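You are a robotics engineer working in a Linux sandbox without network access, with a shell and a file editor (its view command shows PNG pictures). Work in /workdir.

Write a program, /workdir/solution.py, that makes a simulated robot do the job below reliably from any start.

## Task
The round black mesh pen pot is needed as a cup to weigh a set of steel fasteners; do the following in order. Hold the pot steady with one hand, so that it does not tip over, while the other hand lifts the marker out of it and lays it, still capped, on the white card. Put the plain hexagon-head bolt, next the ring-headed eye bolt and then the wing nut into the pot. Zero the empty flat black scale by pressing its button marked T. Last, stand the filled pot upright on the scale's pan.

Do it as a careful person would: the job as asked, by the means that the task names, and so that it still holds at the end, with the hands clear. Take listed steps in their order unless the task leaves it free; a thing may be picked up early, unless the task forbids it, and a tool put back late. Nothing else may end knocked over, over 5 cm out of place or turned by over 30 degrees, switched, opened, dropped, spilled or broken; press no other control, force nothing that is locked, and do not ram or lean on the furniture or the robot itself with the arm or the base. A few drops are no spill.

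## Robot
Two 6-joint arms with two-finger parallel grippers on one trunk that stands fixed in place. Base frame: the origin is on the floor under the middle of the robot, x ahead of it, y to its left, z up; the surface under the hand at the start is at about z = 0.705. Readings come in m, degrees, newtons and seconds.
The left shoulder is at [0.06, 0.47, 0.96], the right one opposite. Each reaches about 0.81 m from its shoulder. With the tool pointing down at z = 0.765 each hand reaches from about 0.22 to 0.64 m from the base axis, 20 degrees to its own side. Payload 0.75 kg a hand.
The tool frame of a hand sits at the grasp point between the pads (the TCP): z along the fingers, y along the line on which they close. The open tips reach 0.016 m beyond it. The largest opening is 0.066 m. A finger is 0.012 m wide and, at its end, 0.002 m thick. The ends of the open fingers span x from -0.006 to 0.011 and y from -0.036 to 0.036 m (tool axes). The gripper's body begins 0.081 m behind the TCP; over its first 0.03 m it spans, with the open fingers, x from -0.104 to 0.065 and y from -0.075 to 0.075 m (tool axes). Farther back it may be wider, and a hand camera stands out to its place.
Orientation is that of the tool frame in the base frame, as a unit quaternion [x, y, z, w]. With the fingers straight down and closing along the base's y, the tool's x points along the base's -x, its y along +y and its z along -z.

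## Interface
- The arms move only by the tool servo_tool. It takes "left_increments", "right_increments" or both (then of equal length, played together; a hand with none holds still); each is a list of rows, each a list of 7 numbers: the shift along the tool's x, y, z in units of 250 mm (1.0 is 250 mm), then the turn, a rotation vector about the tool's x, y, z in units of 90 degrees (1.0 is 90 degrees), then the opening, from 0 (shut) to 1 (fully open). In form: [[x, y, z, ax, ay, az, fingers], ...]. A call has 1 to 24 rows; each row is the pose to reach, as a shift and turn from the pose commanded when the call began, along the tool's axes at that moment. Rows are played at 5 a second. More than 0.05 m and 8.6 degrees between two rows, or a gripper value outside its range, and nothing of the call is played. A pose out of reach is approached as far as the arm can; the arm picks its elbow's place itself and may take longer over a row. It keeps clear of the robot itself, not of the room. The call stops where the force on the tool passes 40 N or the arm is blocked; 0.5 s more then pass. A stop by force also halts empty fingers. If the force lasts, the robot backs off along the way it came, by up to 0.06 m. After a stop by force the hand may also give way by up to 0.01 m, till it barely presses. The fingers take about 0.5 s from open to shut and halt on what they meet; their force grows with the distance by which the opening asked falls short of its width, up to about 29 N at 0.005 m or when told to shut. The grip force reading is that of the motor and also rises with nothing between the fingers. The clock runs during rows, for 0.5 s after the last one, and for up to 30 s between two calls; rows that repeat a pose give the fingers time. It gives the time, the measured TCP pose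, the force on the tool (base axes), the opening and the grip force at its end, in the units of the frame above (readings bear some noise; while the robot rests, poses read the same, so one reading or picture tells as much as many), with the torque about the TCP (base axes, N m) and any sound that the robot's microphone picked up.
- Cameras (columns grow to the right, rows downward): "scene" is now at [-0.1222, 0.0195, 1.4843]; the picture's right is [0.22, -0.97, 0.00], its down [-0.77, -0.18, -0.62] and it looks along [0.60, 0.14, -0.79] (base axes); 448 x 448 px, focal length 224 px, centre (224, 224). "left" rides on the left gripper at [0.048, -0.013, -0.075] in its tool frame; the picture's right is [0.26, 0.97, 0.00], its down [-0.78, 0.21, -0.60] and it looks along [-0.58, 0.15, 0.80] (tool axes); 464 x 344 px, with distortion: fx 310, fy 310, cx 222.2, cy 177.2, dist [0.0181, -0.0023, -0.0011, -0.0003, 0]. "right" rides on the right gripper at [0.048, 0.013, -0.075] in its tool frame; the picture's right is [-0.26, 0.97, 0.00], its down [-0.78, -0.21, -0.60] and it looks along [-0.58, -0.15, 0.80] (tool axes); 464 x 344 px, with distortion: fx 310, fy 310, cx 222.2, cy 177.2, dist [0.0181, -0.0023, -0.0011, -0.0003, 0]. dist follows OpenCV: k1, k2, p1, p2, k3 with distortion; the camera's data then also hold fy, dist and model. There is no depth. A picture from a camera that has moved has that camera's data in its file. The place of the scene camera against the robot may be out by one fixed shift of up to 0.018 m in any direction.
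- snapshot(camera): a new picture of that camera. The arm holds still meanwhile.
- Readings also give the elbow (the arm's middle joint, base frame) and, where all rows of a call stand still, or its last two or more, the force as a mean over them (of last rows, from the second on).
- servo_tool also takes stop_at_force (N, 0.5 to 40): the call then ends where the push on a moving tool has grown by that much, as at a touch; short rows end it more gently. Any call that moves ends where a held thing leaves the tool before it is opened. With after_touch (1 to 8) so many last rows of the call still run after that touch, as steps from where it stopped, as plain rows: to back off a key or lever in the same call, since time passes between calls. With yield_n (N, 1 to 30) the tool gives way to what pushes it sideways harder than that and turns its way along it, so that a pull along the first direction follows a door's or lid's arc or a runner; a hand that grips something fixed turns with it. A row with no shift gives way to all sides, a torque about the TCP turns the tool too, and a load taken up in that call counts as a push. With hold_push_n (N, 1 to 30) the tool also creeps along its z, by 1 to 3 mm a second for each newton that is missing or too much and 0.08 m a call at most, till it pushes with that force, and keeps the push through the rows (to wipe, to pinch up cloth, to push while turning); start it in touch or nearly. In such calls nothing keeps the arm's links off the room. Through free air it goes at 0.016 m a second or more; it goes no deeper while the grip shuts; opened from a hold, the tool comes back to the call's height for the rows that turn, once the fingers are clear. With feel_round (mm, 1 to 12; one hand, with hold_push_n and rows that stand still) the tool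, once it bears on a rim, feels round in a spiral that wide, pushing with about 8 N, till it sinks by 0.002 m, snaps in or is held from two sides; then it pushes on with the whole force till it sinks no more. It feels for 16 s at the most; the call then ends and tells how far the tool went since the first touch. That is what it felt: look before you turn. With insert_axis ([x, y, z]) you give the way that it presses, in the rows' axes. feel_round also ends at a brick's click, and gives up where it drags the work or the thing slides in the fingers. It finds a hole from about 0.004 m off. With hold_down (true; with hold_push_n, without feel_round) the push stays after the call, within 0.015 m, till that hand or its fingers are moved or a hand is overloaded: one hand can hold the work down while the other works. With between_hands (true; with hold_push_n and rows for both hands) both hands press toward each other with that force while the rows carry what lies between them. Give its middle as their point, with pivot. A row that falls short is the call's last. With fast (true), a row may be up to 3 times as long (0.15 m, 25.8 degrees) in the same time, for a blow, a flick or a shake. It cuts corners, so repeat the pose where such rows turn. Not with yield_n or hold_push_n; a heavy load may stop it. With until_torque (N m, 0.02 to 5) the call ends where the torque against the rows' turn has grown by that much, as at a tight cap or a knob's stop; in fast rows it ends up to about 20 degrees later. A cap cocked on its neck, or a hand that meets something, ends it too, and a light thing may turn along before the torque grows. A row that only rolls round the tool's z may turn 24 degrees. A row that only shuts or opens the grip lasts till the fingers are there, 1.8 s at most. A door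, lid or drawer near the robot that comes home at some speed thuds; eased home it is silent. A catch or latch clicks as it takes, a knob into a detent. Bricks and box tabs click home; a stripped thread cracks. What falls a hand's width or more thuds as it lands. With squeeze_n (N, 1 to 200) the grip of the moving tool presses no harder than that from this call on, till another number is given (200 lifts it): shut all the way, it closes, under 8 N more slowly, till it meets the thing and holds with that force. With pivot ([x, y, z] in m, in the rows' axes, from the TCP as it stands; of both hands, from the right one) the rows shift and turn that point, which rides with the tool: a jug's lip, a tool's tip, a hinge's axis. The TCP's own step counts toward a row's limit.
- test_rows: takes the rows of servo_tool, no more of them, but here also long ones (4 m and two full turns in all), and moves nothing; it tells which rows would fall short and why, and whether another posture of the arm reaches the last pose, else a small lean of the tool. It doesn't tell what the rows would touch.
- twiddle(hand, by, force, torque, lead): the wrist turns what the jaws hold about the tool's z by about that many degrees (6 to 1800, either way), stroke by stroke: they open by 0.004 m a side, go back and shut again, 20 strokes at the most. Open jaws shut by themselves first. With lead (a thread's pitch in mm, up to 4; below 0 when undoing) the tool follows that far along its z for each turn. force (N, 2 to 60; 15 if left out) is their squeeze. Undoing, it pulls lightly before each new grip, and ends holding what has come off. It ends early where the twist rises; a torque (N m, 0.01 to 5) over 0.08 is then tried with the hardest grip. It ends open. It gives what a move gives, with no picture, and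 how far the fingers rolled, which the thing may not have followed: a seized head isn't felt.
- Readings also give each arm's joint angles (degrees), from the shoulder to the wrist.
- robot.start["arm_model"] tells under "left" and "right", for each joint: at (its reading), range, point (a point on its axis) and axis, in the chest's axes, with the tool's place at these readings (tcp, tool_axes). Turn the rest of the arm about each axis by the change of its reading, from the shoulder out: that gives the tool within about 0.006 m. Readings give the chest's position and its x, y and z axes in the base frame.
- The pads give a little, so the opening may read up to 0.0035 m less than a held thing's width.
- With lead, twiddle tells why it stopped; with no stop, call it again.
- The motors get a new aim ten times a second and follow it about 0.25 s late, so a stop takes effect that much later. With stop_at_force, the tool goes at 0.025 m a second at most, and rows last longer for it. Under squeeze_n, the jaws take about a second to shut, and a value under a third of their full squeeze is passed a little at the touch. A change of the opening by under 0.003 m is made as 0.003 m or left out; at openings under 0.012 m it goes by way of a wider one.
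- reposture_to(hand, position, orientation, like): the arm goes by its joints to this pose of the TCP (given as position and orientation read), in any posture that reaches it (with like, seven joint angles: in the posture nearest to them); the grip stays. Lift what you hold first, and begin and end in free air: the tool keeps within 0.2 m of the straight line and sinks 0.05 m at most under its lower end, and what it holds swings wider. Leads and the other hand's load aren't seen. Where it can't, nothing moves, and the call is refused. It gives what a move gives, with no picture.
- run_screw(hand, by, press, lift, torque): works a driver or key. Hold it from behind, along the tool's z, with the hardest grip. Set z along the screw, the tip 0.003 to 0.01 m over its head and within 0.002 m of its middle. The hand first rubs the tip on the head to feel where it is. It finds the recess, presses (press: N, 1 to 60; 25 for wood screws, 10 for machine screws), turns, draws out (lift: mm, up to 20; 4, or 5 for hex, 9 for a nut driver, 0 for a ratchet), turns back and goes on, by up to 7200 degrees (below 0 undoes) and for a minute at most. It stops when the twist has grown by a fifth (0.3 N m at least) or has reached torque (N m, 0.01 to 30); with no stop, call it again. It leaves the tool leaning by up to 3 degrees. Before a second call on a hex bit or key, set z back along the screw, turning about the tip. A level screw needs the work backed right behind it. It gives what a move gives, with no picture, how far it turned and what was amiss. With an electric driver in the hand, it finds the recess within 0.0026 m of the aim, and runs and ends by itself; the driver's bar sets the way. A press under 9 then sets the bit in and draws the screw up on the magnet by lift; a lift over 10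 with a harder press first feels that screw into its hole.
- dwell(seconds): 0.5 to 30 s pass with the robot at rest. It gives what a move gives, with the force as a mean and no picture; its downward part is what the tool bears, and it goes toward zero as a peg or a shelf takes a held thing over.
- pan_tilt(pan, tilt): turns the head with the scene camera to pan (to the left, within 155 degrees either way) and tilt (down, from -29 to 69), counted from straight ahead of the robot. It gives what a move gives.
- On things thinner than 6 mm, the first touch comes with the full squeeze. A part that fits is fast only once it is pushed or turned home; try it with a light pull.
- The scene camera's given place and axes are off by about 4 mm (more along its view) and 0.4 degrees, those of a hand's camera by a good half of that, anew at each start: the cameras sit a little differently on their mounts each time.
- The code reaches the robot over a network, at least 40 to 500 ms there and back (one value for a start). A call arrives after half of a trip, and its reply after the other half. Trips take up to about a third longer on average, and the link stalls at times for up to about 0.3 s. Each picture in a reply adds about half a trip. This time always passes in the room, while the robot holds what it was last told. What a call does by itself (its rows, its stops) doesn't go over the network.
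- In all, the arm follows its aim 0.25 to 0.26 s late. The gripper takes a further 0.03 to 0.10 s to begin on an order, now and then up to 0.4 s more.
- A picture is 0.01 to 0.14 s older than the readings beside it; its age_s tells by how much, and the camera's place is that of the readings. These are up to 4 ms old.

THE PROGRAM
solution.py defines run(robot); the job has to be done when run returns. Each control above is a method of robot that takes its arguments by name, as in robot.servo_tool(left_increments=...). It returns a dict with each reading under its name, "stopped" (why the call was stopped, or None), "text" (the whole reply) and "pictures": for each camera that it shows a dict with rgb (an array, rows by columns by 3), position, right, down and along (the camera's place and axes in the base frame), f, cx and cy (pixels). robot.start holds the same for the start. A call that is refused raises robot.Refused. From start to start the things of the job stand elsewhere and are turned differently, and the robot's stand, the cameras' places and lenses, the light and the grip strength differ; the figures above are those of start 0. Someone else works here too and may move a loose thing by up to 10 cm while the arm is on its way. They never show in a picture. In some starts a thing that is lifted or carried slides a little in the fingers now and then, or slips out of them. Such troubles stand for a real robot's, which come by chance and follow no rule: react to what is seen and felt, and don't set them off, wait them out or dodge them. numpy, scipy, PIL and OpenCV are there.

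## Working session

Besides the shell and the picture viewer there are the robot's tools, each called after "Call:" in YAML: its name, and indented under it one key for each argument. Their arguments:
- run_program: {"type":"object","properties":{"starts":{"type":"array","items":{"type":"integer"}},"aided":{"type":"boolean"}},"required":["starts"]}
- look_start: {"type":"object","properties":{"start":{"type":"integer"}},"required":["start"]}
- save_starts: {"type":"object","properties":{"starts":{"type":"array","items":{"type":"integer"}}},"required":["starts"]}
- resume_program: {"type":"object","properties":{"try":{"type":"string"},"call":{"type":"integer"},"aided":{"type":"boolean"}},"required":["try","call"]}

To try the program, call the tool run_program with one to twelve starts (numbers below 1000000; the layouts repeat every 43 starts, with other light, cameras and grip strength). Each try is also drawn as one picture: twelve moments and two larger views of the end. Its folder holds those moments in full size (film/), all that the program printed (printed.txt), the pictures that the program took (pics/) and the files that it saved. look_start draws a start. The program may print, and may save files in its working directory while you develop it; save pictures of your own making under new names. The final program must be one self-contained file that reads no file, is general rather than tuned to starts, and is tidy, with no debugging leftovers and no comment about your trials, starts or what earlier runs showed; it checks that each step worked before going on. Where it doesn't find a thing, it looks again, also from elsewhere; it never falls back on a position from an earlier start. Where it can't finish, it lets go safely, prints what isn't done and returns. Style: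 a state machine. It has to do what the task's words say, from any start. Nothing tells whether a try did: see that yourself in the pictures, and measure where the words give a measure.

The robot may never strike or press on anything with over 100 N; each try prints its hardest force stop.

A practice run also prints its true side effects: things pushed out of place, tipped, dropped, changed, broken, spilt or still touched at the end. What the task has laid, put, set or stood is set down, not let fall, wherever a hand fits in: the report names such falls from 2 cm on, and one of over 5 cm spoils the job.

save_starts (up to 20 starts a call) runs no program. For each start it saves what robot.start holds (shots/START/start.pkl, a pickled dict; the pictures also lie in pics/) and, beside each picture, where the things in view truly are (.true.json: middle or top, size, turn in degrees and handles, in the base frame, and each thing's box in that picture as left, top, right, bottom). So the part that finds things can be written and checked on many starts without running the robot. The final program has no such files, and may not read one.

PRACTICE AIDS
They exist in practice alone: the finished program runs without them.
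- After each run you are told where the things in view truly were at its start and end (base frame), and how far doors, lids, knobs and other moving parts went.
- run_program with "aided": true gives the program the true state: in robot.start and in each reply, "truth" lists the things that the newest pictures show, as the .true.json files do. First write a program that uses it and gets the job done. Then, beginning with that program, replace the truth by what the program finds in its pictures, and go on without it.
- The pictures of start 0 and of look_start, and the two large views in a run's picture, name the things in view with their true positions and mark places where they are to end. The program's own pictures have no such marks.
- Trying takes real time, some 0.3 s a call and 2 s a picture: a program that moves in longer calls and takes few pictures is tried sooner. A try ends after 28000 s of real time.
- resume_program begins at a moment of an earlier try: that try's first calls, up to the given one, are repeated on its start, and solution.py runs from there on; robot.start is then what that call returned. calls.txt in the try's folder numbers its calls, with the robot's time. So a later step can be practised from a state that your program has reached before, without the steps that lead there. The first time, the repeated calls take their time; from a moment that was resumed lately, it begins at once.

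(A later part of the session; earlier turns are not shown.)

```bash
cd /workdir; cat parts/p1_geometry* parts/p2_views*
```

```text
"""Weigh three steel fasteners in a mesh pen pot, with two soft arms and their cameras.

The program is a state machine (see Job). It first calibrates each arm and its camera against the
things on the table, then looks again before every grip and checks every step by sight or by feel.
Lengths are in metres, angles in radians, places in the base frame.
"""
import itertools
from collections import Counter, namedtuple
from contextlib import suppress
from enum import Enum

import cv2
import numpy as np
from scipy.ndimage import distance_transform_edt, gaussian_filter, map_coordinates
from scipy.optimize import least_squares
from scipy.signal import fftconvolve
from scipy.spatial.transform import Rotation

DEG = np.pi / 180
UP = np.array([0.0, 0.0, 1.0])
SIDES = ("left", "right")

# ---------------------------------------------------------------------------------------------
# Sizes of the things and of the robot
# ---------------------------------------------------------------------------------------------

TABLE = 0.705
POT_RADIUS, POT_INSIDE, POT_HEIGHT, POT_FLOOR = 0.040, 0.036, 0.098, 0.003
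SCALE_HALF, SCALE_HEIGHT = (0.110, 0.085), 0.018   # the scale's x runs from its display to its back
DISPLAY_AT, DISPLAY_HALF = (-0.086, 0.0), (0.013, 0.031)
BUTTON_AT, BUTTON_HEIGHT = (-0.086, -0.055), 0.021
PAN_AT = (0.018, 0.0)
CARD_HALF, CARD_HEIGHT = (0.0635, 0.038), 0.002
MARKER_LENGTH, MARKER_RADIUS, LABEL_END = 0.136, 0.009, 0.110

SHOULDER = {"left": np.array([0.06, 0.47, 0.96]), "right": np.array([0.06, -0.47, 0.96])}
UPPER_ARM, UPPER_BEND, FOREARM, HAND = 0.30584, 0.19579, 0.3, 0.1997
JOINT_LOW = np.array([-96, -60, 27, -160, 14, -165]) * DEG   # clear of the stops, of the
JOINT_HIGH = np.array([96, 66, 165, 160, 121, 165]) * DEG    # straight elbow and straight wrist
STRETCHED = 48 * DEG   # with the elbow straighter than this, friction alone can read as a hard push
DECK_FRONT, DECK_TOP = 0.185, 0.835
FULL_OPENING, TIP = 0.066, 0.016

# A shut finger, section by section along the tool's z: z, x from, x to, y from, y to.
FINGER = np.array([[0.016, -0.002, 0.0085, 0.000, 0.003],
                   [0.004, -0.006, 0.011, 0.001, 0.008],
                   [-0.008, -0.010, 0.013, 0.002, 0.013],
                   [-0.020, -0.015, 0.0155, 0.003, 0.018],
                   [-0.032, -0.020, 0.018, 0.004, 0.022],
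                   [-0.048, -0.027, 0.023, 0.005, 0.027],
                   [-0.060, -0.034, 0.034, 0.005, 0.029],
                   [-0.079, -0.036, 0.036, 0.005, 0.029]])
FINGER_END = np.array([0.003, 0.0, TIP])
# Edges of a fully open finger that stand out in its own camera's picture: from, to, toward the free side.
FINGER_EDGES = np.array([[(-0.0025, 0.0334, 0.0131), (-0.0131, 0.0362, -0.0164), (-1, -1, 0)],
                         [(0.0062, 0.0331, 0.0160), (0.0004, 0.0331, 0.0160), (0, -1, 0)],
                         [(0.0087, 0.0372, 0.0131), (0.0124, 0.0452, -0.0056), (1, 0, 1)]])
# The gripper's body as boxes in the tool frame: rail, upper mount, camera, wrist.
BODY = np.array([[[-0.040, -0.078, -0.135], [0.040, 0.078, -0.079]],
                 [[-0.106, -0.030, -0.150], [-0.040, 0.030, -0.079]],
                 [[0.030, -0.028, -0.098], [0.066, 0.028, -0.068]],
                 [[-0.045, -0.035, -0.225], [0.035, 0.035, -0.135]]])
LINK_RADIUS = 0.04
CAMERA_AT = {"left": np.array([0.048, -0.013, -0.075]), "right": np.array([0.048, 0.013, -0.075])}


# ---------------------------------------------------------------------------------------------
# Geometry; the functions take single values or whole arrays of candidates
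# ---------------------------------------------------------------------------------------------

def unit(v):
    v = np.asarray(v, float)
    return v / np.maximum(np.linalg.norm(v, axis=-1, keepdims=True), 1e-12)


def dot(a, b):
    return (a * b).sum(-1)


def level_distance(a, b=0.0):
    return np.linalg.norm((a - b)[..., :2], axis=-1)


def heading(angle):
    return np.stack([np.cos(angle), np.sin(angle), np.zeros_like(angle, float)], -1)


def turn(axis, angle):
    """Rotation matrices about the x (0), y (1) or z (2) axis."""
    angle = np.asarray(angle, float)
    i, j = (axis + 1) % 3, (axis + 2) % 3
    R = np.zeros(angle.shape + (3, 3))
    R[..., axis, axis] = 1
    R[..., i, i] = R[..., j, j] = np.cos(angle)
    R[..., j, i] = np.sin(angle)
    R[..., i, j] = -np.sin(angle)
    return R


def spin(vector):
    return Rotation.from_rotvec(vector).as_matrix()


def spin_of(R):
    return Rotation.from_matrix(R).as_rotvec()


def flip(R):
    return np.swapaxes(R, -1, -2)


def apply(R, v):
    return np.einsum("...ij,...j->...i", R, v)


def place(p, R, points):
    """Points given in the frames (p, R), in the base frame."""
    return points @ flip(R) + np.asarray(p)[..., None, :]


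def tool_frame(z, y):
    """Tool axes with the fingers along z, closing as nearly along y as that allows."""
    z = unit(z)
    y = unit(y - z * dot(y, z)[..., None])
    return np.stack([np.cross(y, z), y, z], -1)


def choices(*values):
    """Every combination of the values, as one array for each of them."""
    return [a.ravel() for a in np.meshgrid(*values, indexing="ij")]


def pointing_down(yaw, lean, azimuth):
    """Tool axes with the fingers down, turned by yaw and then leant about a level axis."""
    return spin(lean[:, None] * heading(azimuth)) @ turn(2, yaw) @ np.diag([-1.0, 1.0, -1.0])


def arm_points(side, q):
    """Elbow, wrist, TCP and tool axes at the joint angles q."""
    q = np.moveaxis(np.asarray(q, float), -1, 0)
    waist = turn(2, q[0])
    elbow = SHOULDER[side] + UPPER_ARM * (waist @ turn(1, q[1] + UPPER_BEND))[..., 2]
    forearm = waist @ turn(1, q[1] + q[2])
    wrist = elbow + FOREARM * forearm[..., 2]
    R = forearm @ turn(2, q[3]) @ turn(1, q[4]) @ turn(2, q[5])
    return elbow, wrist, wrist + HAND * R[..., 2], R


def forward(side, q):
    return arm_points(side, q)[2:]


def inverse(side, p, R):
    """Joint angles for a tool pose, with the elbow up; out of reach they stretch toward it."""
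    w = p - HAND * R[..., 2] - SHOULDER[side]
    bend = np.arccos(np.clip((dot(w, w) - UPPER_ARM ** 2 - FOREARM ** 2) / (2 * UPPER_ARM * FOREARM), -1, 1))
    waist = np.arctan2(w[..., 1], w[..., 0])
    upper = (np.arctan2(np.hypot(w[..., 0], w[..., 1]), w[..., 2])
             - np.arctan2(FOREARM * np.sin(bend), UPPER_ARM + FOREARM * np.cos(bend)))
    M = flip(turn(2, waist) @ turn(1, upper + bend)) @ R
    return np.stack([waist, upper - UPPER_BEND, bend + UPPER_BEND, np.arctan2(M[..., 1, 2], M[..., 0, 2]),
                     np.arccos(np.clip(M[..., 2, 2], -1, 1)), np.arctan2(M[..., 2, 1], -M[..., 2, 0])], -1)


def joint_margin(q):
    return np.minimum(q - JOINT_LOW, JOINT_HIGH - q).min(-1)


def shoulder_distances(points):
    return np.array([level_distance(points, SHOULDER[side]) for side in SIDES])


def finger_corners(opening):
    """Corners of both fingers' sections in the tool frame: finger, section, corner, xyz."""
    return np.array([[[(x, sign * (y + opening / 2), s[0]) for x in s[1:3] for y in s[3:5]] for s in FINGER]
                     for sign in (-1, 1)])


def finger_points(opening):
    """Points that cover both fingers closely, in the tool frame."""
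    corners = finger_corners(opening)
    corners = np.concatenate([corners, (corners[:, :, :2] + corners[:, :, 2:]) / 2], 2)
    return np.concatenate([corners, (corners[:, 1:] + corners[:, :-1]) / 2], 1).reshape(-1, 3)


def box_surface(low, high, spacing):
    axes = [np.linspace(a, b, int(np.ceil((b - a) / spacing)) + 1) for a, b in zip(low, high)]
    points = np.stack(choices(*axes), -1)
    return points[(np.isclose(points, low) | np.isclose(points, high)).any(1)]


BODY_POINTS = np.vstack([box_surface(low, high, 0.03) for low, high in BODY])


def hand_points(opening):
    return np.vstack([finger_corners(opening).reshape(-1, 3), BODY_POINTS])


# Obstacles are functions that give the distance from points to their surface.

def box(p, R, low, high):
    middle, half = (np.add(low, high)) / 2, np.subtract(high, low) / 2

    def distance(points):
        d = np.abs((points - p) @ R - middle) - half
        return np.linalg.norm(np.maximum(d, 0), axis=-1) + np.minimum(d.max(-1), 0)
    return distance


def capsule(a, b, radius):
    def distance(points):
        along = np.clip((points - a) @ (b - a) / ((b - a) @ (b - a)), 0, 1)
        return np.linalg.norm(points - a - along[..., None] * (b - a), axis=-1) - radius
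    return distance


def tube(foot, inner, outer, height):
    def distance(points):
        r = level_distance(points, foot)
        aside, above = np.maximum(r - outer, inner - r), points[..., 2] - foot[2] - height
        return np.hypot(np.maximum(aside, 0), np.maximum(above, 0)) + np.minimum(np.maximum(aside, above), 0)
    return distance


def table_top(points):
    return points[..., 2] - TABLE


DECK = box(np.zeros(3), np.eye(3), (-0.3, -0.62, 0.7), (DECK_FRONT, 0.62, DECK_TOP))


def arm_obstacles(side, q, opening):
    elbow, wrist, p, R = arm_points(side, q)
    corners = finger_corners(opening)
    fingers = [corners[:, i:j + 1].reshape(-1, 3) for i, j in ((0, 2), (2, 4), (4, 7))]
    return ([box(p, R, low, high) for low, high in BODY] + [box(p, R, f.min(0), f.max(0)) for f in fingers]
            + [capsule(SHOULDER[side], elbow, LINK_RADIUS), capsule(elbow, wrist, LINK_RADIUS)])


def gap(points, obstacles):
    """The least distance between each set of points and the obstacles."""
    return np.min([obstacle(points).min(-1) for obstacle in obstacles], axis=0)


def arm_gap(side, q, points, obstacles):
    """The least distance between the obstacles and the forearm with the given points of the hand."""
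    elbow, wrist, p, R = arm_points(side, q)
    forearm = elbow[..., None, :] + np.linspace(0, 1, 7)[:, None] * (wrist - elbow)[..., None, :]
    return np.minimum(gap(place(p, R, points), obstacles), gap(forearm, obstacles) - LINK_RADIUS)


def shortfall(value, wanted):
    """A cost that is 0 where the value is as large as wanted and 1 where it is 0."""
    return np.maximum(1 - value / wanted, 0) ** 2


# ---------------------------------------------------------------------------------------------
# Pictures
# ---------------------------------------------------------------------------------------------

class Camera:
    """What has been learnt of the errors in a camera's given place.

    A hand's camera is off by the offsets of its arm's joints and by a shift and a turn on its
    mount. The scene camera has only the latter.
    """

    def __init__(self, name):
        self.name = name
        self.errors = np.zeros(12)
        self.calibrated = False
        on_hand = name in SIDES
        self.spread = np.repeat([2.5 * DEG, 0.0025, 0.3 * DEG] if on_hand else [1, 0.012, 0.5 * DEG], [6, 3, 3])


class View:
    """A picture with its camera's place. Pixels that show the robot itself are marked blind."""

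    def __init__(self, camera, picture, arms):
        self.camera = camera
        self.rgb = np.asarray(picture["rgb"])
        self.size = np.array(self.rgb.shape[1::-1])
        self.focal = np.array([picture["f"], picture.get("fy", picture["f"])], float)
        self.centre = np.array([picture["cx"], picture["cy"]], float)
        self.dist = np.asarray(picture.get("dist", np.zeros(5)), float)
        axes = np.array([picture["right"], picture["down"], picture["along"]], float).T
        self.given = np.asarray(picture["position"], float), Rotation.from_matrix(axes).as_matrix()
        own = arms.get(camera.name)
        if own:
            p, R = own.read_pose()
            self.q, self.opening = inverse(own.side, p, R), own.width
            self.mount = (self.given[0] - p) @ R, R.T @ self.given[1]
        self.blind = self._robot_mask(arms)
        grey = self.rgb.astype(np.float32).mean(2)
        level = np.percentile(grey[~self.blind] if (~self.blind).sum() > 100 else grey, 75)
        self.shade = np.sqrt(grey / max(level, 40.0)).astype(np.float32)
        smooth = cv2.GaussianBlur(self.shade, (0, 0), 0.8)
        self.slope = [cv2.Sobel(smooth, -1, *order) / 8 for order in ((1, 0), (0, 1))]

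    def pose(self, errors=None):
        """The camera's true place and axes, by the given errors or by those learnt so far."""
        e = self.camera.errors if errors is None else errors
        if self.camera.name not in SIDES:
            return self.given[0] + e[6:9], self.given[1] @ spin(e[9:])
        p, R = forward(self.camera.name, self.q + e[:6])
        return p + R @ (self.mount[0] + e[6:9]), R @ self.mount[1] @ spin(e[9:])

    def project(self, points, pose=None):
        p, R = pose or self.pose()
        local = (points - p) @ R
        depth = np.maximum(local[..., 2], 1e-4)
        x, y = local[..., 0] / depth, local[..., 1] / depth
        k1, k2, p1, p2 = self.dist[:4]
        r2 = np.minimum(x * x + y * y, 3.0)
        gain = 1 + k1 * r2 + k2 * r2 * r2
        return self.centre + self.focal * np.stack([x * gain + 2 * p1 * x * y + p2 * (r2 + 2 * x * x),
                                                    y * gain + 2 * p2 * x * y + p1 * (r2 + 2 * y * y)], -1)

    def pixel_size(self, point):
        p, R = self.pose()
        return max((point - p) @ R[:, 2], 0.02) / self.focal[0]

    def clear(self, pixels):
        """Which pixels lie in the picture and off the robot."""
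        inside = ((pixels >= 1) & (pixels <= self.size - 2)).all(-1)
        i = np.round(np.clip(pixels, 0, self.size - 1)).astype(int)
        return inside & ~self.blind[i[..., 1], i[..., 0]]

    def sees(self, points):
        return self.clear(self.project(points))

    def plan(self, image, grid, z):
        """The image as seen from above on the level z, and where it is valid."""
        pixels = np.clip(self.project(grid.points(z)), -9, 999).astype(np.float32)
        top = cv2.remap(image, pixels[..., 0], pixels[..., 1], cv2.INTER_LINEAR, borderMode=cv2.BORDER_REPLICATE)
        return top, self.clear(pixels)

    def cover(self, solids, border):
        """The pixels that convex solids cover, with a border of so many pixels."""
        mask = np.zeros(self.rgb.shape[:2], np.uint8)
        p, R = self.pose()
        for solid in solids:
            local = (solid - p) @ R
            local = local[local[:, 2] > 0.002]
            if len(local) > 2:
                pixels = self.centre + self.focal * local[:, :2] / local[:, 2:]
                cv2.fillConvexPoly(mask, cv2.convexHull(np.round(pixels).astype(np.int32)), 1)
        return cv2.dilate(mask, disc(border)) > 0

    def _robot_mask(self, arms):
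        solids = [box_surface((0.0, -0.62, DECK_TOP - 0.02), (DECK_FRONT, 0.62, DECK_TOP), 0.05)]
        for arm in arms.values():
            elbow, wrist, p, R = arm_points(arm.side, arm.q)
            solids += finger_solids(p, R, arm.width) + [place(p, R, arm.load)]
            if arm.side != self.camera.name:
                ball = box_surface([-0.03] * 3, [0.03] * 3, 0.06)
                solids += [place(p, R, box_surface(low, high, 0.2)) for low, high in BODY]
                solids += [np.vstack([a + ball, b + ball]) for a, b in ((SHOULDER[arm.side], elbow), (elbow, wrist))]
        return self.cover(solids, 3 if self.camera.name not in SIDES else 7 if self.camera.calibrated else 18)


def finger_solids(p, R, opening):
    return [place(p, R, finger[i:i + 2].reshape(-1, 3))
            for finger in finger_corners(opening) for i in range(len(FINGER) - 1)]


def disc(radius):
    return cv2.getStructuringElement(cv2.MORPH_ELLIPSE, (2 * int(radius) + 1,) * 2)


class Grid:
    """Square cells over a part of the table; rows run along x and columns along y."""

    def __init__(self, low, high, cell):
        self.low, self.cell = np.asarray(low, float)[:2], cell
        self.shape = tuple(np.ceil((np.asarray(high)[:2] - self.low) / cell).astype(int) + 1)

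    @classmethod
    def around(cls, point, half, cell):
        return cls(point[:2] - half, point[:2] + half, cell)

    def points(self, z):
        x, y = np.meshgrid(*[self.low[k] + self.cell * np.arange(self.shape[k]) for k in (0, 1)], indexing="ij")
        return np.stack([x, y, np.full_like(x, z)], -1)

    def at(self, index):
        return self.low + self.cell * np.asarray(index, float)


WORK_AREA = (0.16, -0.50), (0.78, 0.50)


def in_work_area(p):
    return ((p[..., :2] > WORK_AREA[0]) & (p[..., :2] < WORK_AREA[1])).all(-1)


def sample(image, pixels):
    return map_coordinates(image, [pixels[..., 1], pixels[..., 0]], order=1, mode="nearest")


def find_edges(view, points, tangents, bright, reach, pose=None, image=None):
    """Look across each model edge for the steepest rise in brightness toward its bright side.

    Gives which edges were in sight, which were found, the pixels found and the directions across.
    """
    pixels = view.project(points, pose)
    along = view.project(points + 1e-3 * tangents, pose) - pixels
    across = unit(along[:, ::-1] * (1, -1))
    across *= np.where(dot(view.project(points + 1e-3 * bright, pose) - pixels, across) < 0, -1, 1)[:, None]
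    steps = np.arange(-reach, reach + 0.1, 0.25)
    track = pixels[:, None] + steps[:, None] * across[:, None]
    slope = view.slope if image is None else image
    rise = sample(slope[0], track) * across[:, :1] + sample(slope[1], track) * across[:, 1:]
    beyond = sample(view.shade, track + 2 * across[:, None]) if image is None else 1.0
    best = (rise * np.minimum(beyond, 1.0) ** 2).argmax(1)
    seen = view.clear(track[:, ::4]).all(1) if image is None else np.ones(len(points), bool)
    found = seen & (rise.max(1) > 0.008) & (best > 0) & (best < len(steps) - 1)
    return seen, found, pixels + steps[best][:, None] * across, across


# ---------------------------------------------------------------------------------------------
# The scale, the card and the pot, found by their outlines
# ---------------------------------------------------------------------------------------------

class Thing:
    """Where a thing stands: the middle of its foot and its turn about the vertical."""

    def __init__(self, name, xy, yaw, score=1.0, level=TABLE):
        self.name, self.p, self.score = name, np.array([xy[0], xy[1], level]), score
        self.yaw = 0.0 if name == "pot" else float(yaw)
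        self.whole = True   # whether all of it was in sight

    @property
    def axes(self):
        return turn(2, self.yaw)

    def point(self, x, y, z=0.0):
        return self.p + self.axes @ (x, y, z)

    def shift_from(self, other):
        return np.linalg.norm(self.p - other.p)


def rectangle(middle, half, z, corner, spacing):
    """Points along the straight sides of a rectangle, with their outward normals."""
    points, normals = [], []
    for axis, sign in itertools.product((0, 1), (-1, 1)):
        span = half[1 - axis] - corner
        for t in np.linspace(-span, span, int(2 * span / spacing) + 1):
            normal = sign * np.eye(3)[axis]
            points.append(np.array([*middle, z]) + normal * half[axis] + t * np.eye(3)[1 - axis])
            normals.append(normal)
    return np.array(points), np.array(normals)


def ring(radius, z, count=48):
    normals = heading(np.linspace(0, 2 * np.pi, count, endpoint=False))
    return radius * normals + z * UP, normals


def outline(points, normals, brighter, facing):
    """One level outline. brighter: 1 outside, -1 inside. facing: 1 or -1 if it shows only on the
    side toward or away from the camera, 0 if all round."""
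    return {"points": points, "normals": normals, "brighter": brighter, "facing": facing}


OUTLINES = {
    "scale": [outline(*rectangle((0, 0), SCALE_HALF, SCALE_HEIGHT, 0.022, 0.007), 1, -1),
              outline(*rectangle(DISPLAY_AT, DISPLAY_HALF, SCALE_HEIGHT, 0.003, 0.004), -1, 0)],
    "card": [outline(*rectangle((0, 0), CARD_HALF, CARD_HEIGHT, 0.004, 0.006), -1, 0)],
    "pot": [outline(*ring(POT_RADIUS, POT_HEIGHT), 1, -1), outline(*ring(POT_RADIUS, 0.0), 1, 1)],
    "marker": [outline(*rectangle((0, 0), (MARKER_LENGTH / 2, MARKER_RADIUS), 0.01, 0.002, 0.005), 1, 0)],
}
SEARCH_TURNS = {"scale": 360, "card": 180, "marker": 180, "pot": 1}


def outline_guesses(view, name, near=None, count=3):
    """The best few places for a thing, by how the picture's edges agree with its outlines."""
    cell, level = 0.003, TABLE if near is None or name != "pot" else near[2]
    grid = Grid(np.subtract(WORK_AREA[0], 0.1), np.add(WORK_AREA[1], 0.1), cell) if near is None \
        else Grid.around(near, 0.27 if name == "scale" else 0.2, cell)
    blur = cv2.GaussianBlur(view.shade, (0, 0), 0.5 if view.camera.name not in SIDES else 1.2)
    fields = []
    for part in OUTLINES[name]:
        top, valid = view.plan(blur, grid, level + part["points"][0, 2])
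        top = cv2.GaussianBlur(top, (0, 0), 0.8)
        slope = cv2.Sobel(top, -1, 0, 1) / 8 + 1j * cv2.Sobel(top, -1, 1, 0) / 8
        weak = 0.006 if name == "card" else 0.03
        fields.append(np.fft.fft2(slope / (np.abs(slope) + weak) * valid))
    best, best_yaw = np.full(grid.shape, -np.inf), np.zeros(grid.shape)
    for yaw in np.arange(0, SEARCH_TURNS[name], 4) * DEG:
        score = 0
        for part, field in zip(OUTLINES[name], fields):
            cells = np.round(place(np.zeros(3), turn(2, yaw), part["points"])[:, :2] / cell).astype(int)
            normals = part["normals"] @ turn(2, yaw).T * part["brighter"] / len(cells)
            kernel = np.zeros(grid.shape, np.complex64)
            np.add.at(kernel, (cells[:, 0], cells[:, 1]), normals[:, 0] + 1j * normals[:, 1])
            agreement = np.fft.ifft2(field * np.conj(np.fft.fft2(kernel))).real.astype(np.float32)
            if name == "pot" and not view.camera.calibrated:
                agreement = cv2.dilate(agreement, np.ones((3, 3), np.uint8))
            score = score + agreement / len(fields)
        best_yaw[score > best] = yaw
        best = np.maximum(best, score)
    guesses = []
    for _ in range(count):
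        i = np.unravel_index(best.argmax(), grid.shape)
        guesses.append(Thing(name, grid.at(i), best_yaw[i], best[i], level))
        best[max(i[0] - 8, 0):i[0] + 9, max(i[1] - 8, 0):i[1] + 9] = -np.inf
    return guesses


class Sighting:
    """A thing's outlines fitted to the edges of one picture."""

    def __init__(self, view, guess):
        self.view = view
        parts = OUTLINES[guess.name]
        points, normals = (np.vstack([part[key] for part in parts]) for key in ("points", "normals"))
        counts = [len(part["points"]) for part in parts]
        brighter, facing = (np.repeat([part[key] for part in parts], counts) for key in ("brighter", "facing"))
        eye = view.pose()
        toward = dot(unit(eye[0] - place(guess.p, guess.axes, points)), normals @ guess.axes.T)
        shown = (facing == 0) | (facing * toward > 0.02)
        # Before calibration the thing may seem to float or lean, so the fit leaves that free.
        loose = not view.camera.calibrated and view.camera.name in SIDES
        spread = np.array([1, 1, 0.012, 0.05, 0.05, 1] if loose else [0.02, 0.02, 0.0005, 0.003, 0.003, 1])
        spread[5] = 1e-4 if guess.name == "pot" else 1
        x = np.zeros(6)

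        def posed(x):
            return guess.p + x[:3], spin(x[3:]) @ guess.axes

        def misses(x):
            return dot(view.project(place(*posed(x), points[found]), eye) - pixels[found], across[found])

        rough = 0.005 / view.pixel_size(guess.p)
        for reach in (rough + 3 + 2 * loose, rough / 2 + 2.5, 2.5):
            p, R = posed(x)
            seen, found, pixels, across = find_edges(view, place(p, R, points), np.cross(UP, normals) @ R.T,
                                                     normals @ R.T * brighter[:, None], round(reach), eye)
            seen, found = seen & shown, found & shown
            x = least_squares(lambda x: np.r_[misses(x), x / spread], x, loss="cauchy", x_scale=0.01, max_nfev=25).x
        found[found] = np.abs(misses(x)) < max(1.2, 0.0008 / view.pixel_size(guess.p))
        self.points, self.pixels, self.across = points[found], pixels[found], across[found]
        self.thing = Thing(guess.name, guess.p + x[:3], guess.yaw + x[5], guess.score, guess.p[2])
        self.in_sight = int(seen.sum())
        splits = np.cumsum(counts)[:-1]
        self.counts = [int(f.sum()) for f in np.split(found, splits)]
        self.shares = [count / max(s.sum(), 6) for count, s in zip(self.counts, np.split(seen, splits))]
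        self.support = 2 * found.sum() - seen.sum()
        self.darker_side = np.median(sample(view.shade, self.pixels - 3 * self.across)) if found.any() else 0.0
        spans = normals[found, :2]
        self.firmness = np.linalg.eigvalsh(spans.T @ spans)[0] if found.any() else 0.0

    @property
    def convincing(self):
        """Whether enough of the outline was found to tell the thing's place."""
        share = self.shares[0] if self.thing.name == "scale" else sum(self.counts) / max(self.in_sight, 1)
        marks = share, sum(self.counts), self.firmness, self.darker_side
        return in_work_area(self.thing.p) and np.all(np.greater_equal(marks, CONVINCING[self.thing.name]))

    def agrees(self, expected):
        """Whether the little that is in sight fits the expected place."""
        return sum(self.counts) >= max(6, 0.6 * self.in_sight + 1) and self.thing.shift_from(expected) < 0.008

    @property
    def shows_display(self):
        return self.thing.name == "scale" and self.shares[1] >= 0.75 and self.counts[1] >= 15


# The least share and number of outline points found, their spread of directions, and the shade beside them.
CONVINCING = {"scale": (0.7, 35, 8, 0), "card": (0.85, 30, 6, 0.72), "pot": (0.75, 18, 4, 0)}


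def sight(view, name, expected=None, reach=0.15):
    """The best sighting of a thing in a picture, within reach of where it is expected, or None."""
    guesses = [expected] if expected else []
    for guess in outline_guesses(view, name, expected and expected.p):
        if not expected or guess.shift_from(expected) < reach:
            guesses += [guess] + [Thing(name, guess.p, guess.yaw + np.pi)] * (name == "scale")
    sightings = [s for s in (Sighting(view, guess) for guess in guesses) if s.convincing]
    return max(sightings, key=lambda s: s.support, default=None)


def pot_on_scale(view, pan):
    """On the scale the pot is dark against dark. It is found by the fine round lines of its rim."""
    grid = Grid.around(pan, 0.13, 0.001)
    top, valid = view.plan(view.shade, grid, pan[2] + POT_HEIGHT)
    fine = cv2.GaussianBlur(top, (0, 0), 0.6) - cv2.GaussianBlur(top, (0, 0), 2.0)
    slope = cv2.Sobel(fine, -1, 0, 1) + 1j * cv2.Sobel(fine, -1, 1, 0)
    lines = gaussian_filter(slope ** 2, 1.0) / (gaussian_filter(np.abs(slope) ** 2, 1.0) + 0.02 ** 2) * valid
    spokes = (grid.points(0.0) - pan) @ (1, 1j, 0)
    rim = (np.abs(np.abs(spokes) - POT_RADIUS + 0.001) < 0.002) * np.exp(2j * np.angle(spokes))
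    score = fftconvolve(lines, np.conj(rim), "same").real / np.abs(rim).sum()
    i = np.unravel_index(score.argmax(), score.shape)
    return Thing("pot", grid.at(i), 0.0, score[i], pan[2])
```

```bash
cd /workdir; cat parts/p4a_fasteners*
```

```text
# ---------------------------------------------------------------------------------------------
# Small things that lie on the table, found by their silhouettes
# ---------------------------------------------------------------------------------------------

def rod(a, b, radius, sides=8):
    """Corners of a round bar from a to b."""
    frame = tool_frame(np.subtract(b, a), np.array([0.0, 0.6, 0.8]))
    circle = ring(radius, 0.0, sides)[0] @ frame.T
    return np.vstack([circle + a, circle + b])


def wing(sign):
    edge = np.array([(0.005, 0.002), (0.012, 0.006), (0.019, 0.013), (0.018, 0.018), (0.014, 0.019), (0.005, 0.009)])
    return np.array([(sign * x, y, z) for x, z in edge for y in (-0.0015, 0.0015)])


EYE = ring(0.012, 0.004, 10)[0] + (-0.0265, 0, 0)
# Each shape is a list of convex solids; x runs from a bolt's head to its tip.
SHAPES = {
    "bolt": [rod((-0.029, 0, 0.0085), (-0.022, 0, 0.0085), 0.009), rod((-0.022, 0, 0.008), (0.029, 0, 0.005), 0.005)],
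    "eye bolt": [rod(a, b, 0.004, 6) for a, b in zip(EYE, np.roll(EYE, 1, 0))]
                + [rod((-0.013, 0, 0.004), (0.0425, 0, 0.004), 0.004)],
    "wing nut": [rod((0, 0, 0), (0, 0, 0.009), 0.0065), wing(-1), wing(1)],
    "marker": [rod((x, 0, MARKER_RADIUS), (x + MARKER_LENGTH / 4, 0, MARKER_RADIUS), MARKER_RADIUS)
               for x in MARKER_LENGTH * np.arange(-2, 2) / 4],
}
FASTENERS = ("bolt", "eye bolt", "wing nut")
SHAPE_LEVEL = 0.006


def silhouette(name, yaw, slant, cell):
    """A shape as seen along a slanting ray, on the level SHAPE_LEVEL, in cells around its middle."""
    half = int((np.abs(np.vstack(SHAPES[name])).max() + 0.014 * np.linalg.norm(slant)) / cell) + 3
    image = np.zeros((4 * half + 2,) * 2, np.uint8)
    for solid in SHAPES[name]:
        points = solid @ turn(2, yaw).T
        cells = (points[:, :2] + (points[:, 2:] - SHAPE_LEVEL) * slant) / cell + half
        cv2.fillConvexPoly(image, cv2.convexHull(np.round(16 * cells[:, ::-1] + 4).astype(np.int32)), 255, shift=3)
    return cv2.resize(image, None, fx=0.5, fy=0.5, interpolation=cv2.INTER_AREA).astype(np.float32) / 255


class Oddness:
    """How far each cell of a picture's plan view differs from the bare table round it, from 0 to 1.

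    Steel is lighter, darker and bluer than the table. Pixels marked hidden show other known things.
    """

    def __init__(self, view, grid, hidden):
        self.grid, self.eye = grid, view.pose()[0]
        logs = np.log(cv2.GaussianBlur(view.rgb.astype(np.float32), (0, 0), 0.5) + 8)
        layers = [45 * logs.mean(2), 200 * (logs[..., 2] - logs[..., 0]) + 128, 200 * view.shade, 255 * hidden]
        top, valid = view.plan(np.dstack(layers).astype(np.float32), grid, TABLE + SHAPE_LEVEL)
        usual = cv2.medianBlur(np.clip(top[..., :3] + 0.5, 0, 255).astype(np.uint8), 31)
        light = (top[..., 0] - usual[..., 0]) / 45
        blue = (cv2.GaussianBlur(top[..., 1], (0, 0), 0.8) - usual[..., 1]) / 200
        dark = cv2.morphologyEx((top[..., 2] < 115).astype(np.uint8), cv2.MORPH_OPEN, disc(7))
        self.valid = valid & (cv2.dilate(dark, disc(4)) == 0) & (top[..., 3] < 1) & (usual[..., 2] > 125)
        self.odd = np.clip(np.hypot(light / 0.2, np.maximum(blue, 0) / 0.06) - 0.4, 0, 1) * self.valid
        self.glints = (blue > 0.025) & (top[..., 2] > 150) & self.valid

    def slant(self, xy):
        return (xy - self.eye[:2]) / (self.eye[2] - TABLE)

    def match(self, name, turns, chosen, least_shown=0.8):
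        """The place and turn in which a shape best covers the chosen odd cells; its score is the overlap."""
        rows, columns = np.nonzero(chosen)
        low = np.maximum((rows.min() - 20, columns.min() - 20), 0)
        part = np.s_[low[0]:rows.max() + 20, low[1]:columns.max() + 20]
        odd, valid = (self.odd * chosen)[part].astype(np.float32), self.valid[part].astype(np.float32)
        slant = self.slant(self.grid.at((rows.mean(), columns.mean())))

        def fit(yaw):
            shape = silhouette(name, yaw, slant, self.grid.cell)
            common, shown = (cv2.filter2D(image, -1, shape, borderType=cv2.BORDER_CONSTANT) for image in (odd, valid))
            overlap = 2 * common / (odd.sum() + np.maximum(shown, least_shown * shape.sum()))
            i = np.unravel_index(overlap.argmax(), overlap.shape)
            return Thing(name, self.grid.at(low + i), yaw, overlap[i])

        rough = max(map(fit, turns), key=lambda thing: thing.score)
        return max(map(fit, rough.yaw + np.arange(-8, 9, 2) * DEG), key=lambda thing: thing.score)

    def blobs(self):
        """Patches of odd cells that have a fastener's size and glint."""
        patches = cv2.dilate((cv2.GaussianBlur(self.odd, (0, 0), 1.2) > 0.6).astype(np.uint8), disc(3))
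        count, labels, stats, middles = cv2.connectedComponentsWithStats(patches)
        for label in range(1, count):
            if (200 < stats[label, 4] < 2600 and stats[label, 2:4].max() < 115
                    and np.linalg.norm(self.slant(self.grid.at(middles[label][::-1]))) < 1.2
                    and self.glints[labels == label].sum() >= 6):
                yield labels == label

    def fasteners(self):
        found = []
        for blob in self.blobs():
            around = (cv2.dilate(blob.astype(np.uint8), disc(8)) > 0) & ~blob
            bare = (self.valid & (self.odd < 0.3))[around].mean()
            if bare > 0.5:
                found.append(max((self.match(name, np.arange(0, 360, 12) * DEG, blob) for name in FASTENERS),
                                 key=lambda thing: thing.score))
                found[-1].whole = self.valid[blob].all() and bare > 0.7
        return found

    def follow(self, fastener):
        """The best match for a fastener near its known place; None if that place is out of sight."""
        shape = silhouette(fastener.name, fastener.yaw, self.slant(fastener.p[:2]), self.grid.cell)
        shift = np.round((fastener.p[:2] - self.grid.low) / self.grid.cell - len(shape) // 2)
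        cells = cv2.warpAffine(shape, np.c_[np.eye(2), shift[::-1]], self.grid.shape[::-1]) > 0.5
        if self.valid[cells].mean() < 0.5:
            return None
        return self.match(fastener.name, [fastener.yaw], cv2.dilate(cells.astype(np.uint8), disc(10)) > 0, 0.5)


def covered_floor(view, pot):
    """The share of the pot's plain floor that things in it cover, in a picture from above."""
    grid, level = Grid.around(pot.p, POT_INSIDE, 0.001), pot.p[2] + POT_FLOOR + 0.003
    top, valid = view.plan(np.log(view.shade + 0.02), grid, level)
    cells, eye = grid.points(level) - pot.p, view.pose()[0] - pot.p
    at_rim = cells + (eye - cells) * (POT_HEIGHT - cells[..., 2:]) / (eye[2] - cells[..., 2:])
    floor = valid & (np.maximum(level_distance(cells), level_distance(at_rim) - 0.004) < POT_INSIDE - 0.005)
    rough = cv2.morphologyEx(top, cv2.MORPH_GRADIENT, disc(1)) > 0.07
    covered = cv2.morphologyEx(rough.astype(np.uint8), cv2.MORPH_CLOSE, disc(2))[floor]
    return covered.mean() if len(covered) > 2000 else None
```

```bash
cd /workdir; cat parts/p3* parts/p4b* parts/p5a*
```

```text
# ---------------------------------------------------------------------------------------------
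# Calibration
# ---------------------------------------------------------------------------------------------

class FingerMarks:
    """Where a hand's camera sees the edges of its own open fingers; this ties it to the tool."""

    def __init__(self, views):
        self.view = views[0]
        lightest = cv2.GaussianBlur(np.percentile([view.shade for view in views], 80, axis=0), (0, 0), 0.8)
        slope = [cv2.Sobel(lightest, -1, *order) / 8 for order in ((1, 0), (0, 1))]
        edges = np.repeat(np.vstack([FINGER_EDGES, FINGER_EDGES * (1, -1, 1)]), 8, axis=0)
        tangents = edges[:, 1] - edges[:, 0]
        points = edges[:, 0] + np.resize(np.linspace(0, 1, 8), len(edges))[:, None] * tangents
        errors = np.zeros(12)
        for reach in (22, 10, 4):
            _, found, pixels, across = find_edges(self.view, points, unit(tangents), unit(edges[:, 2]), reach,
                                                  self.mount(errors), slope)
            self.points, self.pixels, self.across = points[found], pixels[found], across[found]
            errors[6:9] = least_squares(lambda x: np.r_[self.misses(np.r_[np.zeros(6), x, np.zeros(3)]), x / 0.005],
                                        errors[6:9], loss="cauchy", f_scale=reach / 4, x_scale=0.001).x

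    def mount(self, errors):
        return self.view.mount[0] + errors[6:9], self.view.mount[1] @ spin(errors[9:])

    def misses(self, errors):
        return dot(self.view.project(self.points, self.mount(errors)) - self.pixels, self.across)


def calibrate(cameras, sightings, finger_marks):
    """Find the errors of arms and cameras, and the things' places, that best explain all sightings.

    Sets the cameras' errors. Gives the things and the sightings that agree with them.
    """
    firsts = {}
    for sighting in sorted(sightings, key=lambda s: not s.shows_display):
        firsts.setdefault(sighting.thing.name, sighting.thing)
    spread = np.r_[np.concatenate([camera.spread for camera in cameras.values()]), [0.1, 0.1, 1.0] * len(firsts)]

    def unpack(x):
        errors, moves = np.split(x * spread, [12 * len(cameras)])
        return (dict(zip(cameras, errors.reshape(-1, 12))),
                {name: Thing(name, first.p[:2] + move[:2], first.yaw + move[2])
                 for (name, first), move in zip(firsts.items(), moves.reshape(-1, 3))})

    def misses(sighting, errors, things):
        thing, view = things[sighting.thing.name], sighting.view
        yaw = thing.yaw + np.pi * round((sighting.thing.yaw - firsts[thing.name].yaw) / np.pi)
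        points = place(thing.p, turn(2, yaw), sighting.points)
        return dot(view.project(points, view.pose(errors[view.camera.name])) - sighting.pixels, sighting.across)

    def residuals(x):
        errors, things = unpack(x)
        groups = [misses(s, errors, things) for s in sightings]
        groups += [2 * marks.misses(errors[side]) for side, marks in finger_marks.items()]
        return np.concatenate([group / (0.7 * np.sqrt(max(len(group), 6) / 6)) for group in groups] + [x])

    x = np.zeros(len(spread))
    for softness in (4.0, 1.0, 0.5):
        x = least_squares(residuals, x, loss="cauchy", f_scale=softness, max_nfev=12, ftol=1e-4).x
        limit = 10 * softness
        sightings = [s for s in sightings if np.sqrt(np.mean(misses(s, *unpack(x)) ** 2)) < limit]
    errors, things = unpack(x)
    for name, camera in cameras.items():
        camera.errors = errors[name]
    return {s.thing.name: things[s.thing.name] for s in sightings}, sightings

# ---------------------------------------------------------------------------------------------
# The marker, found by its dark silhouette
# ---------------------------------------------------------------------------------------------

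class Marker:
    """The marker's upper (or any) end, and the direction from its other end toward that one."""

    def __init__(self, top, axis, score):
        self.top, self.axis, self.score = top, axis, score

    def point(self, depth):
        return self.top - np.multiply.outer(depth, self.axis)

    @property
    def middle(self):
        return self.point(MARKER_LENGTH / 2)

    def moved(self, shift):
        return Marker(self.top + shift, self.axis, self.score)

    def corners(self):
        return np.vstack([rod(*self.point(MARKER_LENGTH * np.array([k, k + 1]) / 4), MARKER_RADIUS) for k in range(4)])

    def obstacle(self):
        return capsule(self.point(0.004), self.point(MARKER_LENGTH - 0.004), MARKER_RADIUS + 0.001)


# The marker's edges: depth from the cap's end, angle round it from the camera's side, and the way
# to the bright side (outward, along the axis). They are its flanks, its end and its stripes.
MARKER_EDGES = np.array(
    [(depth, angle, 1, 0) for depth in np.r_[3:41:5, 72:106:5] / 1000 for angle in (-90, 90)]
    + [(0, angle, 1, 1) for angle in np.linspace(105, 255, 6)]
    + [(depth, angle, 0, way) for depth, way in ((0.043, -1), (0.0665, 1), (LABEL_END, -1)) for angle in (-45, -15, 15, 45)])


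def marker_contrast(views, tops, axes, step):
    """For each supposed marker, the contrast summed along its visible edges, and their length."""
    depth, angle, out, along = MARKER_EDGES.T[..., None]
    total, length = 0, 0
    for view in views:
        pose = view.pose()
        side = np.cross(axes, unit(pose[0] - tops))
        radial = (np.cos(angle * DEG) * np.cross(unit(side), axes)[:, None] + np.sin(angle * DEG) * unit(side)[:, None])
        radial[dot(axes, pose[0] - tops) < 0] *= np.where(depth == 0, -1, 1)
        points = tops[:, None] - depth * axes[:, None] + MARKER_RADIUS * radial
        ray, bright = unit(points - pose[0]), out * radial + along * axes[:, None]
        bright = unit(bright - ray * dot(bright, ray)[..., None])
        outside, inside = (view.project(points + sign * step * bright, pose) for sign in (1, -1))
        shade = cv2.GaussianBlur(view.shade, (0, 0), 0.4 * step / view.pixel_size(tops[0]))
        light, dark = sample(shade, outside), sample(shade, inside)
        weight = view.clear(outside) * view.clear(inside) * np.where(along.T == 0, np.linalg.norm(side, axis=1)[:, None], 1)
        total = total + (np.clip((light - dark) / (dark + 0.1), -0.2, 0.45) * weight).sum(1)
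        length = length + weight.sum(1)
    return total, length


def best_marker(views, poses, trials, spread):
    """The best of the trial values for poses(), improved by a search that narrows step by step."""
    def ranked(trials, step):
        total, length = marker_contrast(views, *poses(trials), step)
        return trials[np.argsort(0.05 * length - total)]

    random = np.random.default_rng(0)
    best = ranked(trials, 0.004)[:8]
    for share, step in ((1.0, 0.003), (0.6, 0.0025), (0.4, 0.002), (0.2, 0.002)):
        best = ranked(np.repeat(best, 40, 0) + share * np.multiply(spread, random.normal(size=(40 * len(best), len(spread)))), step)[:8]
    tops, axes = poses(best[:1])
    total, length = marker_contrast(views, tops, axes, 0.0025)
    return Marker(tops[0], axes[0], total[0] / max(length[0], 20))


def marker_in_pot(views, pot):
    """The marker as it stands on the pot's floor and leans on its rim."""
    def poses(x):
        foot = np.c_[x[:, :2], np.full(len(x), POT_FLOOR + 0.004)]
        foot[:, :2] *= np.minimum(1, 0.029 / np.maximum(np.linalg.norm(x[:, :2], axis=1), 1e-6))[:, None]
        axis = unit(np.clip(x[:, 3:], 0.022, 0.029) * heading(x[:, 2]) + POT_HEIGHT * UP - foot)
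        return pot.p + foot + MARKER_LENGTH * axis, axis

    span = np.linspace(-0.024, 0.024, 7)
    trials = np.stack(choices(span, span, np.arange(0, 360, 6) * DEG, [0.025]), -1)
    return best_marker(views, poses, trials, (0.004, 0.004, 4 * DEG, 0.0015))


def marker_lying(view, near=None):
    """The marker as it lies on the table or the card."""
    def poses(x):
        axis = heading(x[:, 2])
        return np.c_[x[:, :2], np.full(len(x), TABLE + 0.01)] + MARKER_LENGTH / 2 * axis, axis

    trials = [(*guess.point(along, 0)[:2], guess.yaw + half) for guess in outline_guesses(view, "marker", near, 4)
              for half in (0, np.pi) for along in np.arange(-0.03, 0.031, 0.003)]
    marker = best_marker([view], poses, np.array(trials), (0.003, 0.003, 2 * DEG))
    # Its two dark stretches are of one length, but the cap is the darker.
    lines = marker.point(np.add.outer((0.005, 0.072), np.arange(8) / 220))
    lanes = lines[..., None, :] + np.outer(np.linspace(-0.006, 0.006, 5), np.cross(marker.axis, UP))
    cap, label = np.median(sample(view.shade, view.project(lanes)).min(-1), 1)
    if cap > label:
        marker = Marker(marker.point(LABEL_END), -marker.axis, marker.score)
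    score = marker.score if max(cap, label) < 0.7 else 0.0
    return Thing("marker", marker.middle, np.arctan2(marker.axis[1], marker.axis[0]), score)

# ---------------------------------------------------------------------------------------------
# What is known of the table
# ---------------------------------------------------------------------------------------------

class Clutter:
    """Other things on the table: all space that stands on it and was never seen against bare table."""

    def __init__(self):
        self.grid = Grid(np.subtract(WORK_AREA[0], 0.05), np.add(WORK_AREA[1], 0.05), 0.01)
        self.cells = np.stack([self.grid.points(TABLE + 0.005 + 0.01 * k) for k in range(12)], 2)
        self.seen, self.bare = np.zeros((2, *self.cells.shape[:3]), int)
        self.field = np.ones(self.seen.shape)

    def carve(self, view):
        smooth = cv2.medianBlur(view.rgb, 5)
        tint = smooth / np.percentile(smooth[~view.blind], 75, axis=0)
        bare = tint.min(2) > np.maximum(0.5, 0.78 * tint.max(2))
        pixels = view.project(self.cells)
        seen = view.clear(pixels)
        self.seen += seen
        self.bare += seen & (sample(bare.astype(np.float32), pixels) > 0.5)

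    def settle(self, known):
        """Work out the distances, leaving out the space in and near the known obstacles."""
        unclear = self.bare < np.where(self.seen > 4, 2, 1)
        unclear[gap(self.cells[:, :, :1, None], known)[..., 0] < 0.02] = False
        unclear[..., 0] = cv2.morphologyEx(unclear[..., 0].astype(np.uint8), cv2.MORPH_OPEN, np.ones((3, 3)))
        solid = cv2.morphologyEx(np.cumprod(unclear, axis=2, dtype=np.uint8), cv2.MORPH_CLOSE, disc(2))
        solid = np.pad(solid, ((1, 1), (1, 1), (0, 6)))
        field = np.where(solid, 0.5 - distance_transform_edt(solid), distance_transform_edt(solid == 0) - 0.5)
        self.field = 0.01 * field[1:-1, 1:-1]

    def __call__(self, points):
        index = np.moveaxis((points - self.cells[0, 0, 0]) / 0.01, -1, 0)
        return map_coordinates(self.field, index, order=1, mode="nearest")


TALLEST = 0.14   # how high the table counts as taken before it has been surveyed
SURE = 0.7       # the score from which a fastener that is all in sight is taken for what it looks like


class Bench:
    """The latest places of the things, the clues to the fasteners, and what has not been seen yet."""

    def __init__(self):
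        self.things = {}       # what stands or lies on the table, by name
        self.marker = None     # the marker while it stands in the pot
        self.clues = []
        self.potted = []
        self.clutter = Clutter()
        self.grid = Grid(*WORK_AREA, 0.02)
        self.unseen = np.ones(self.grid.shape)

    def obstacle(self, name):
        thing = self.things[name]
        if name == "pot":
            return tube(thing.p, -1.0, POT_RADIUS, POT_HEIGHT)
        half = {"scale": (*SCALE_HALF, SCALE_HEIGHT), "card": (*CARD_HALF, CARD_HEIGHT)}.get(name)
        half = half or np.abs(np.vstack(SHAPES[name])).max(0)
        return box(thing.p, thing.axes, np.negative(half), half)

    def obstacles(self, without=()):
        if not self.things:
            return [lambda points: points[..., 2] - TABLE - TALLEST]
        found = [self.obstacle(name) for name in self.things if name not in ("card", *without)]
        return found + ([self.marker.obstacle()] if self.marker and "marker" not in without else [])

    def hidden(self, view):
        """The pixels in which known things could be taken for a fastener."""
        solids = [self.marker.corners()] if self.marker else []
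        if marker := self.things.get("marker"):
            solids.append(place(marker.p, marker.axes, np.vstack(SHAPES["marker"])))
        if pot := self.things.get("pot"):
            solids.append(rod(pot.p, pot.p + POT_HEIGHT * UP, POT_RADIUS + 0.002, 16))
        if scale := self.things.get("scale"):
            corners = np.stack(choices((-1, 1), (-1, 1), (0, 1)), -1) * (*SCALE_HALF, BUTTON_HEIGHT)
            solids.append(place(scale.p, scale.axes, corners))
        if card := self.things.get("card"):
            corners = place(card.p, card.axes, np.stack(choices((-1, 1), (-1, 1), 0), -1) * (*CARD_HALF, 0) * 0.93)
            solids += [rod(corner, corner + CARD_HEIGHT * UP, 0.014) for corner in corners]
        return view.cover(solids, 3)

    def take_in(self, view):
        """Learn what a picture tells of clutter and fasteners. Gives the fasteners that it shows for sure."""
        self.clutter.carve(view)
        self.clutter.settle([DECK] + [self.obstacle(name) for name in ("pot", "scale") if name in self.things])
        if view.camera.name not in SIDES:
            return {}
        hidden, eye = self.hidden(view), view.pose()[0]
        cells = self.grid.points(TABLE)
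        pixels = view.project(cells[..., None, :] + ring(0.03, 0.0, 6)[0])
        shown = (view.clear(pixels) & (sample(hidden.astype(np.float32), pixels) == 0)).all(-1)
        self.unseen[shown & (unit(eye - cells)[..., 2] > 0.68)] *= 0.1
        found = sorted(Oddness(view, Grid(*WORK_AREA, 0.001), hidden).fasteners(), key=lambda thing: thing.score)
        self.clues += found
        sure = {thing.name: thing for thing in found if thing.whole and thing.score >= SURE}
        self.things.update({name: thing for name, thing in sure.items() if name not in self.potted})
        return sure

    def clue(self, name, visited, least, centre, radius):
        """The likeliest place of a fastener by what has been seen, if it ranks high enough; it is given once."""
        taken = [self.obstacle(other) for other in (*FASTENERS, "marker") if other != name and other in self.things]

        def rank(clue):
            looks = sum(level_distance(clue.p, place) < 0.03 for place in visited)
            if looks > 2 * (clue.name == name) or gap(clue.point(0, 0, 0.005)[None], taken + [self.clutter]) < 0.004:
                return 0.0
            printed = "card" in self.things and self.obstacle("card")(clue.p) < 0.005
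            return clue.score + 0.2 * (clue.name == name) - 0.3 * printed - 0.05 * level_distance(clue.p, centre) / radius

        clue = self.things.get(name) or max((clue for clue in self.clues if rank(clue) >= least), key=rank, default=None)
        if clue:
            self.forget(clue, name)
        return clue

    def forget(self, thing, name):
        self.things.pop(name, None)
        self.clues = [clue for clue in self.clues if clue.shift_from(thing) > 0.03]

    def doubt(self, centre, radius):
        """The table round this place has to be seen anew."""
        self.unseen[level_distance(self.grid.points(TABLE), centre) < radius] = 1.0

    def next_to_search(self, centre, radius):
        """The middle of the part of the table that is likeliest to show something new."""
        cells = self.grid.points(TABLE)
        near = np.exp(-(level_distance(cells, centre) / radius) ** 2 / 2)
        free = np.where(self.clutter(cells + 0.005 * UP) > 0, 1.0, 0.2)
        usable = (shoulder_distances(cells).min(0) < 0.76) & (cells[..., 0] > DECK_FRONT + 0.02)
        weights = gaussian_filter(self.unseen * near * free * usable, 2.0)
        best = np.unravel_index(weights.argmax(), weights.shape)
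        self.unseen[np.linalg.norm(cells - cells[best], axis=-1) < 0.07] *= 0.4
        return cells[best]

    def places_for_pot(self, count=4):
        """Free places on the table, well apart from each other, that both hands reach best."""
        cells = self.grid.points(TABLE).reshape(-1, 3)
        small = [self.obstacle(name) for name in self.things if name in FASTENERS]
        large = [self.obstacle(name) for name in self.things if name not in ("pot", *FASTENERS)] + [self.clutter]
        room = gap(cells[:, None] + 0.005 * UP, large) - POT_RADIUS
        cost = np.where((room > 0.02) & (cells[:, 0] > DECK_FRONT + 0.11), shortfall(room, 0.06), np.inf)
        cost += 12 * shoulder_distances(cells).max(0) + 3 * np.linalg.norm(cells - self.things["pot"].p, axis=-1)
        if small:
            room = gap(cells[:, None], small) - POT_RADIUS
            cost += np.where(room > 0.03, 6 * shortfall(room, 0.12), np.inf)
        places = []
        while len(places) < count and np.isfinite(cost).any():
            places.append(cells[cost.argmin()])
            cost[np.linalg.norm(cells - places[-1], axis=-1) < 0.05] = np.inf
        return places
```

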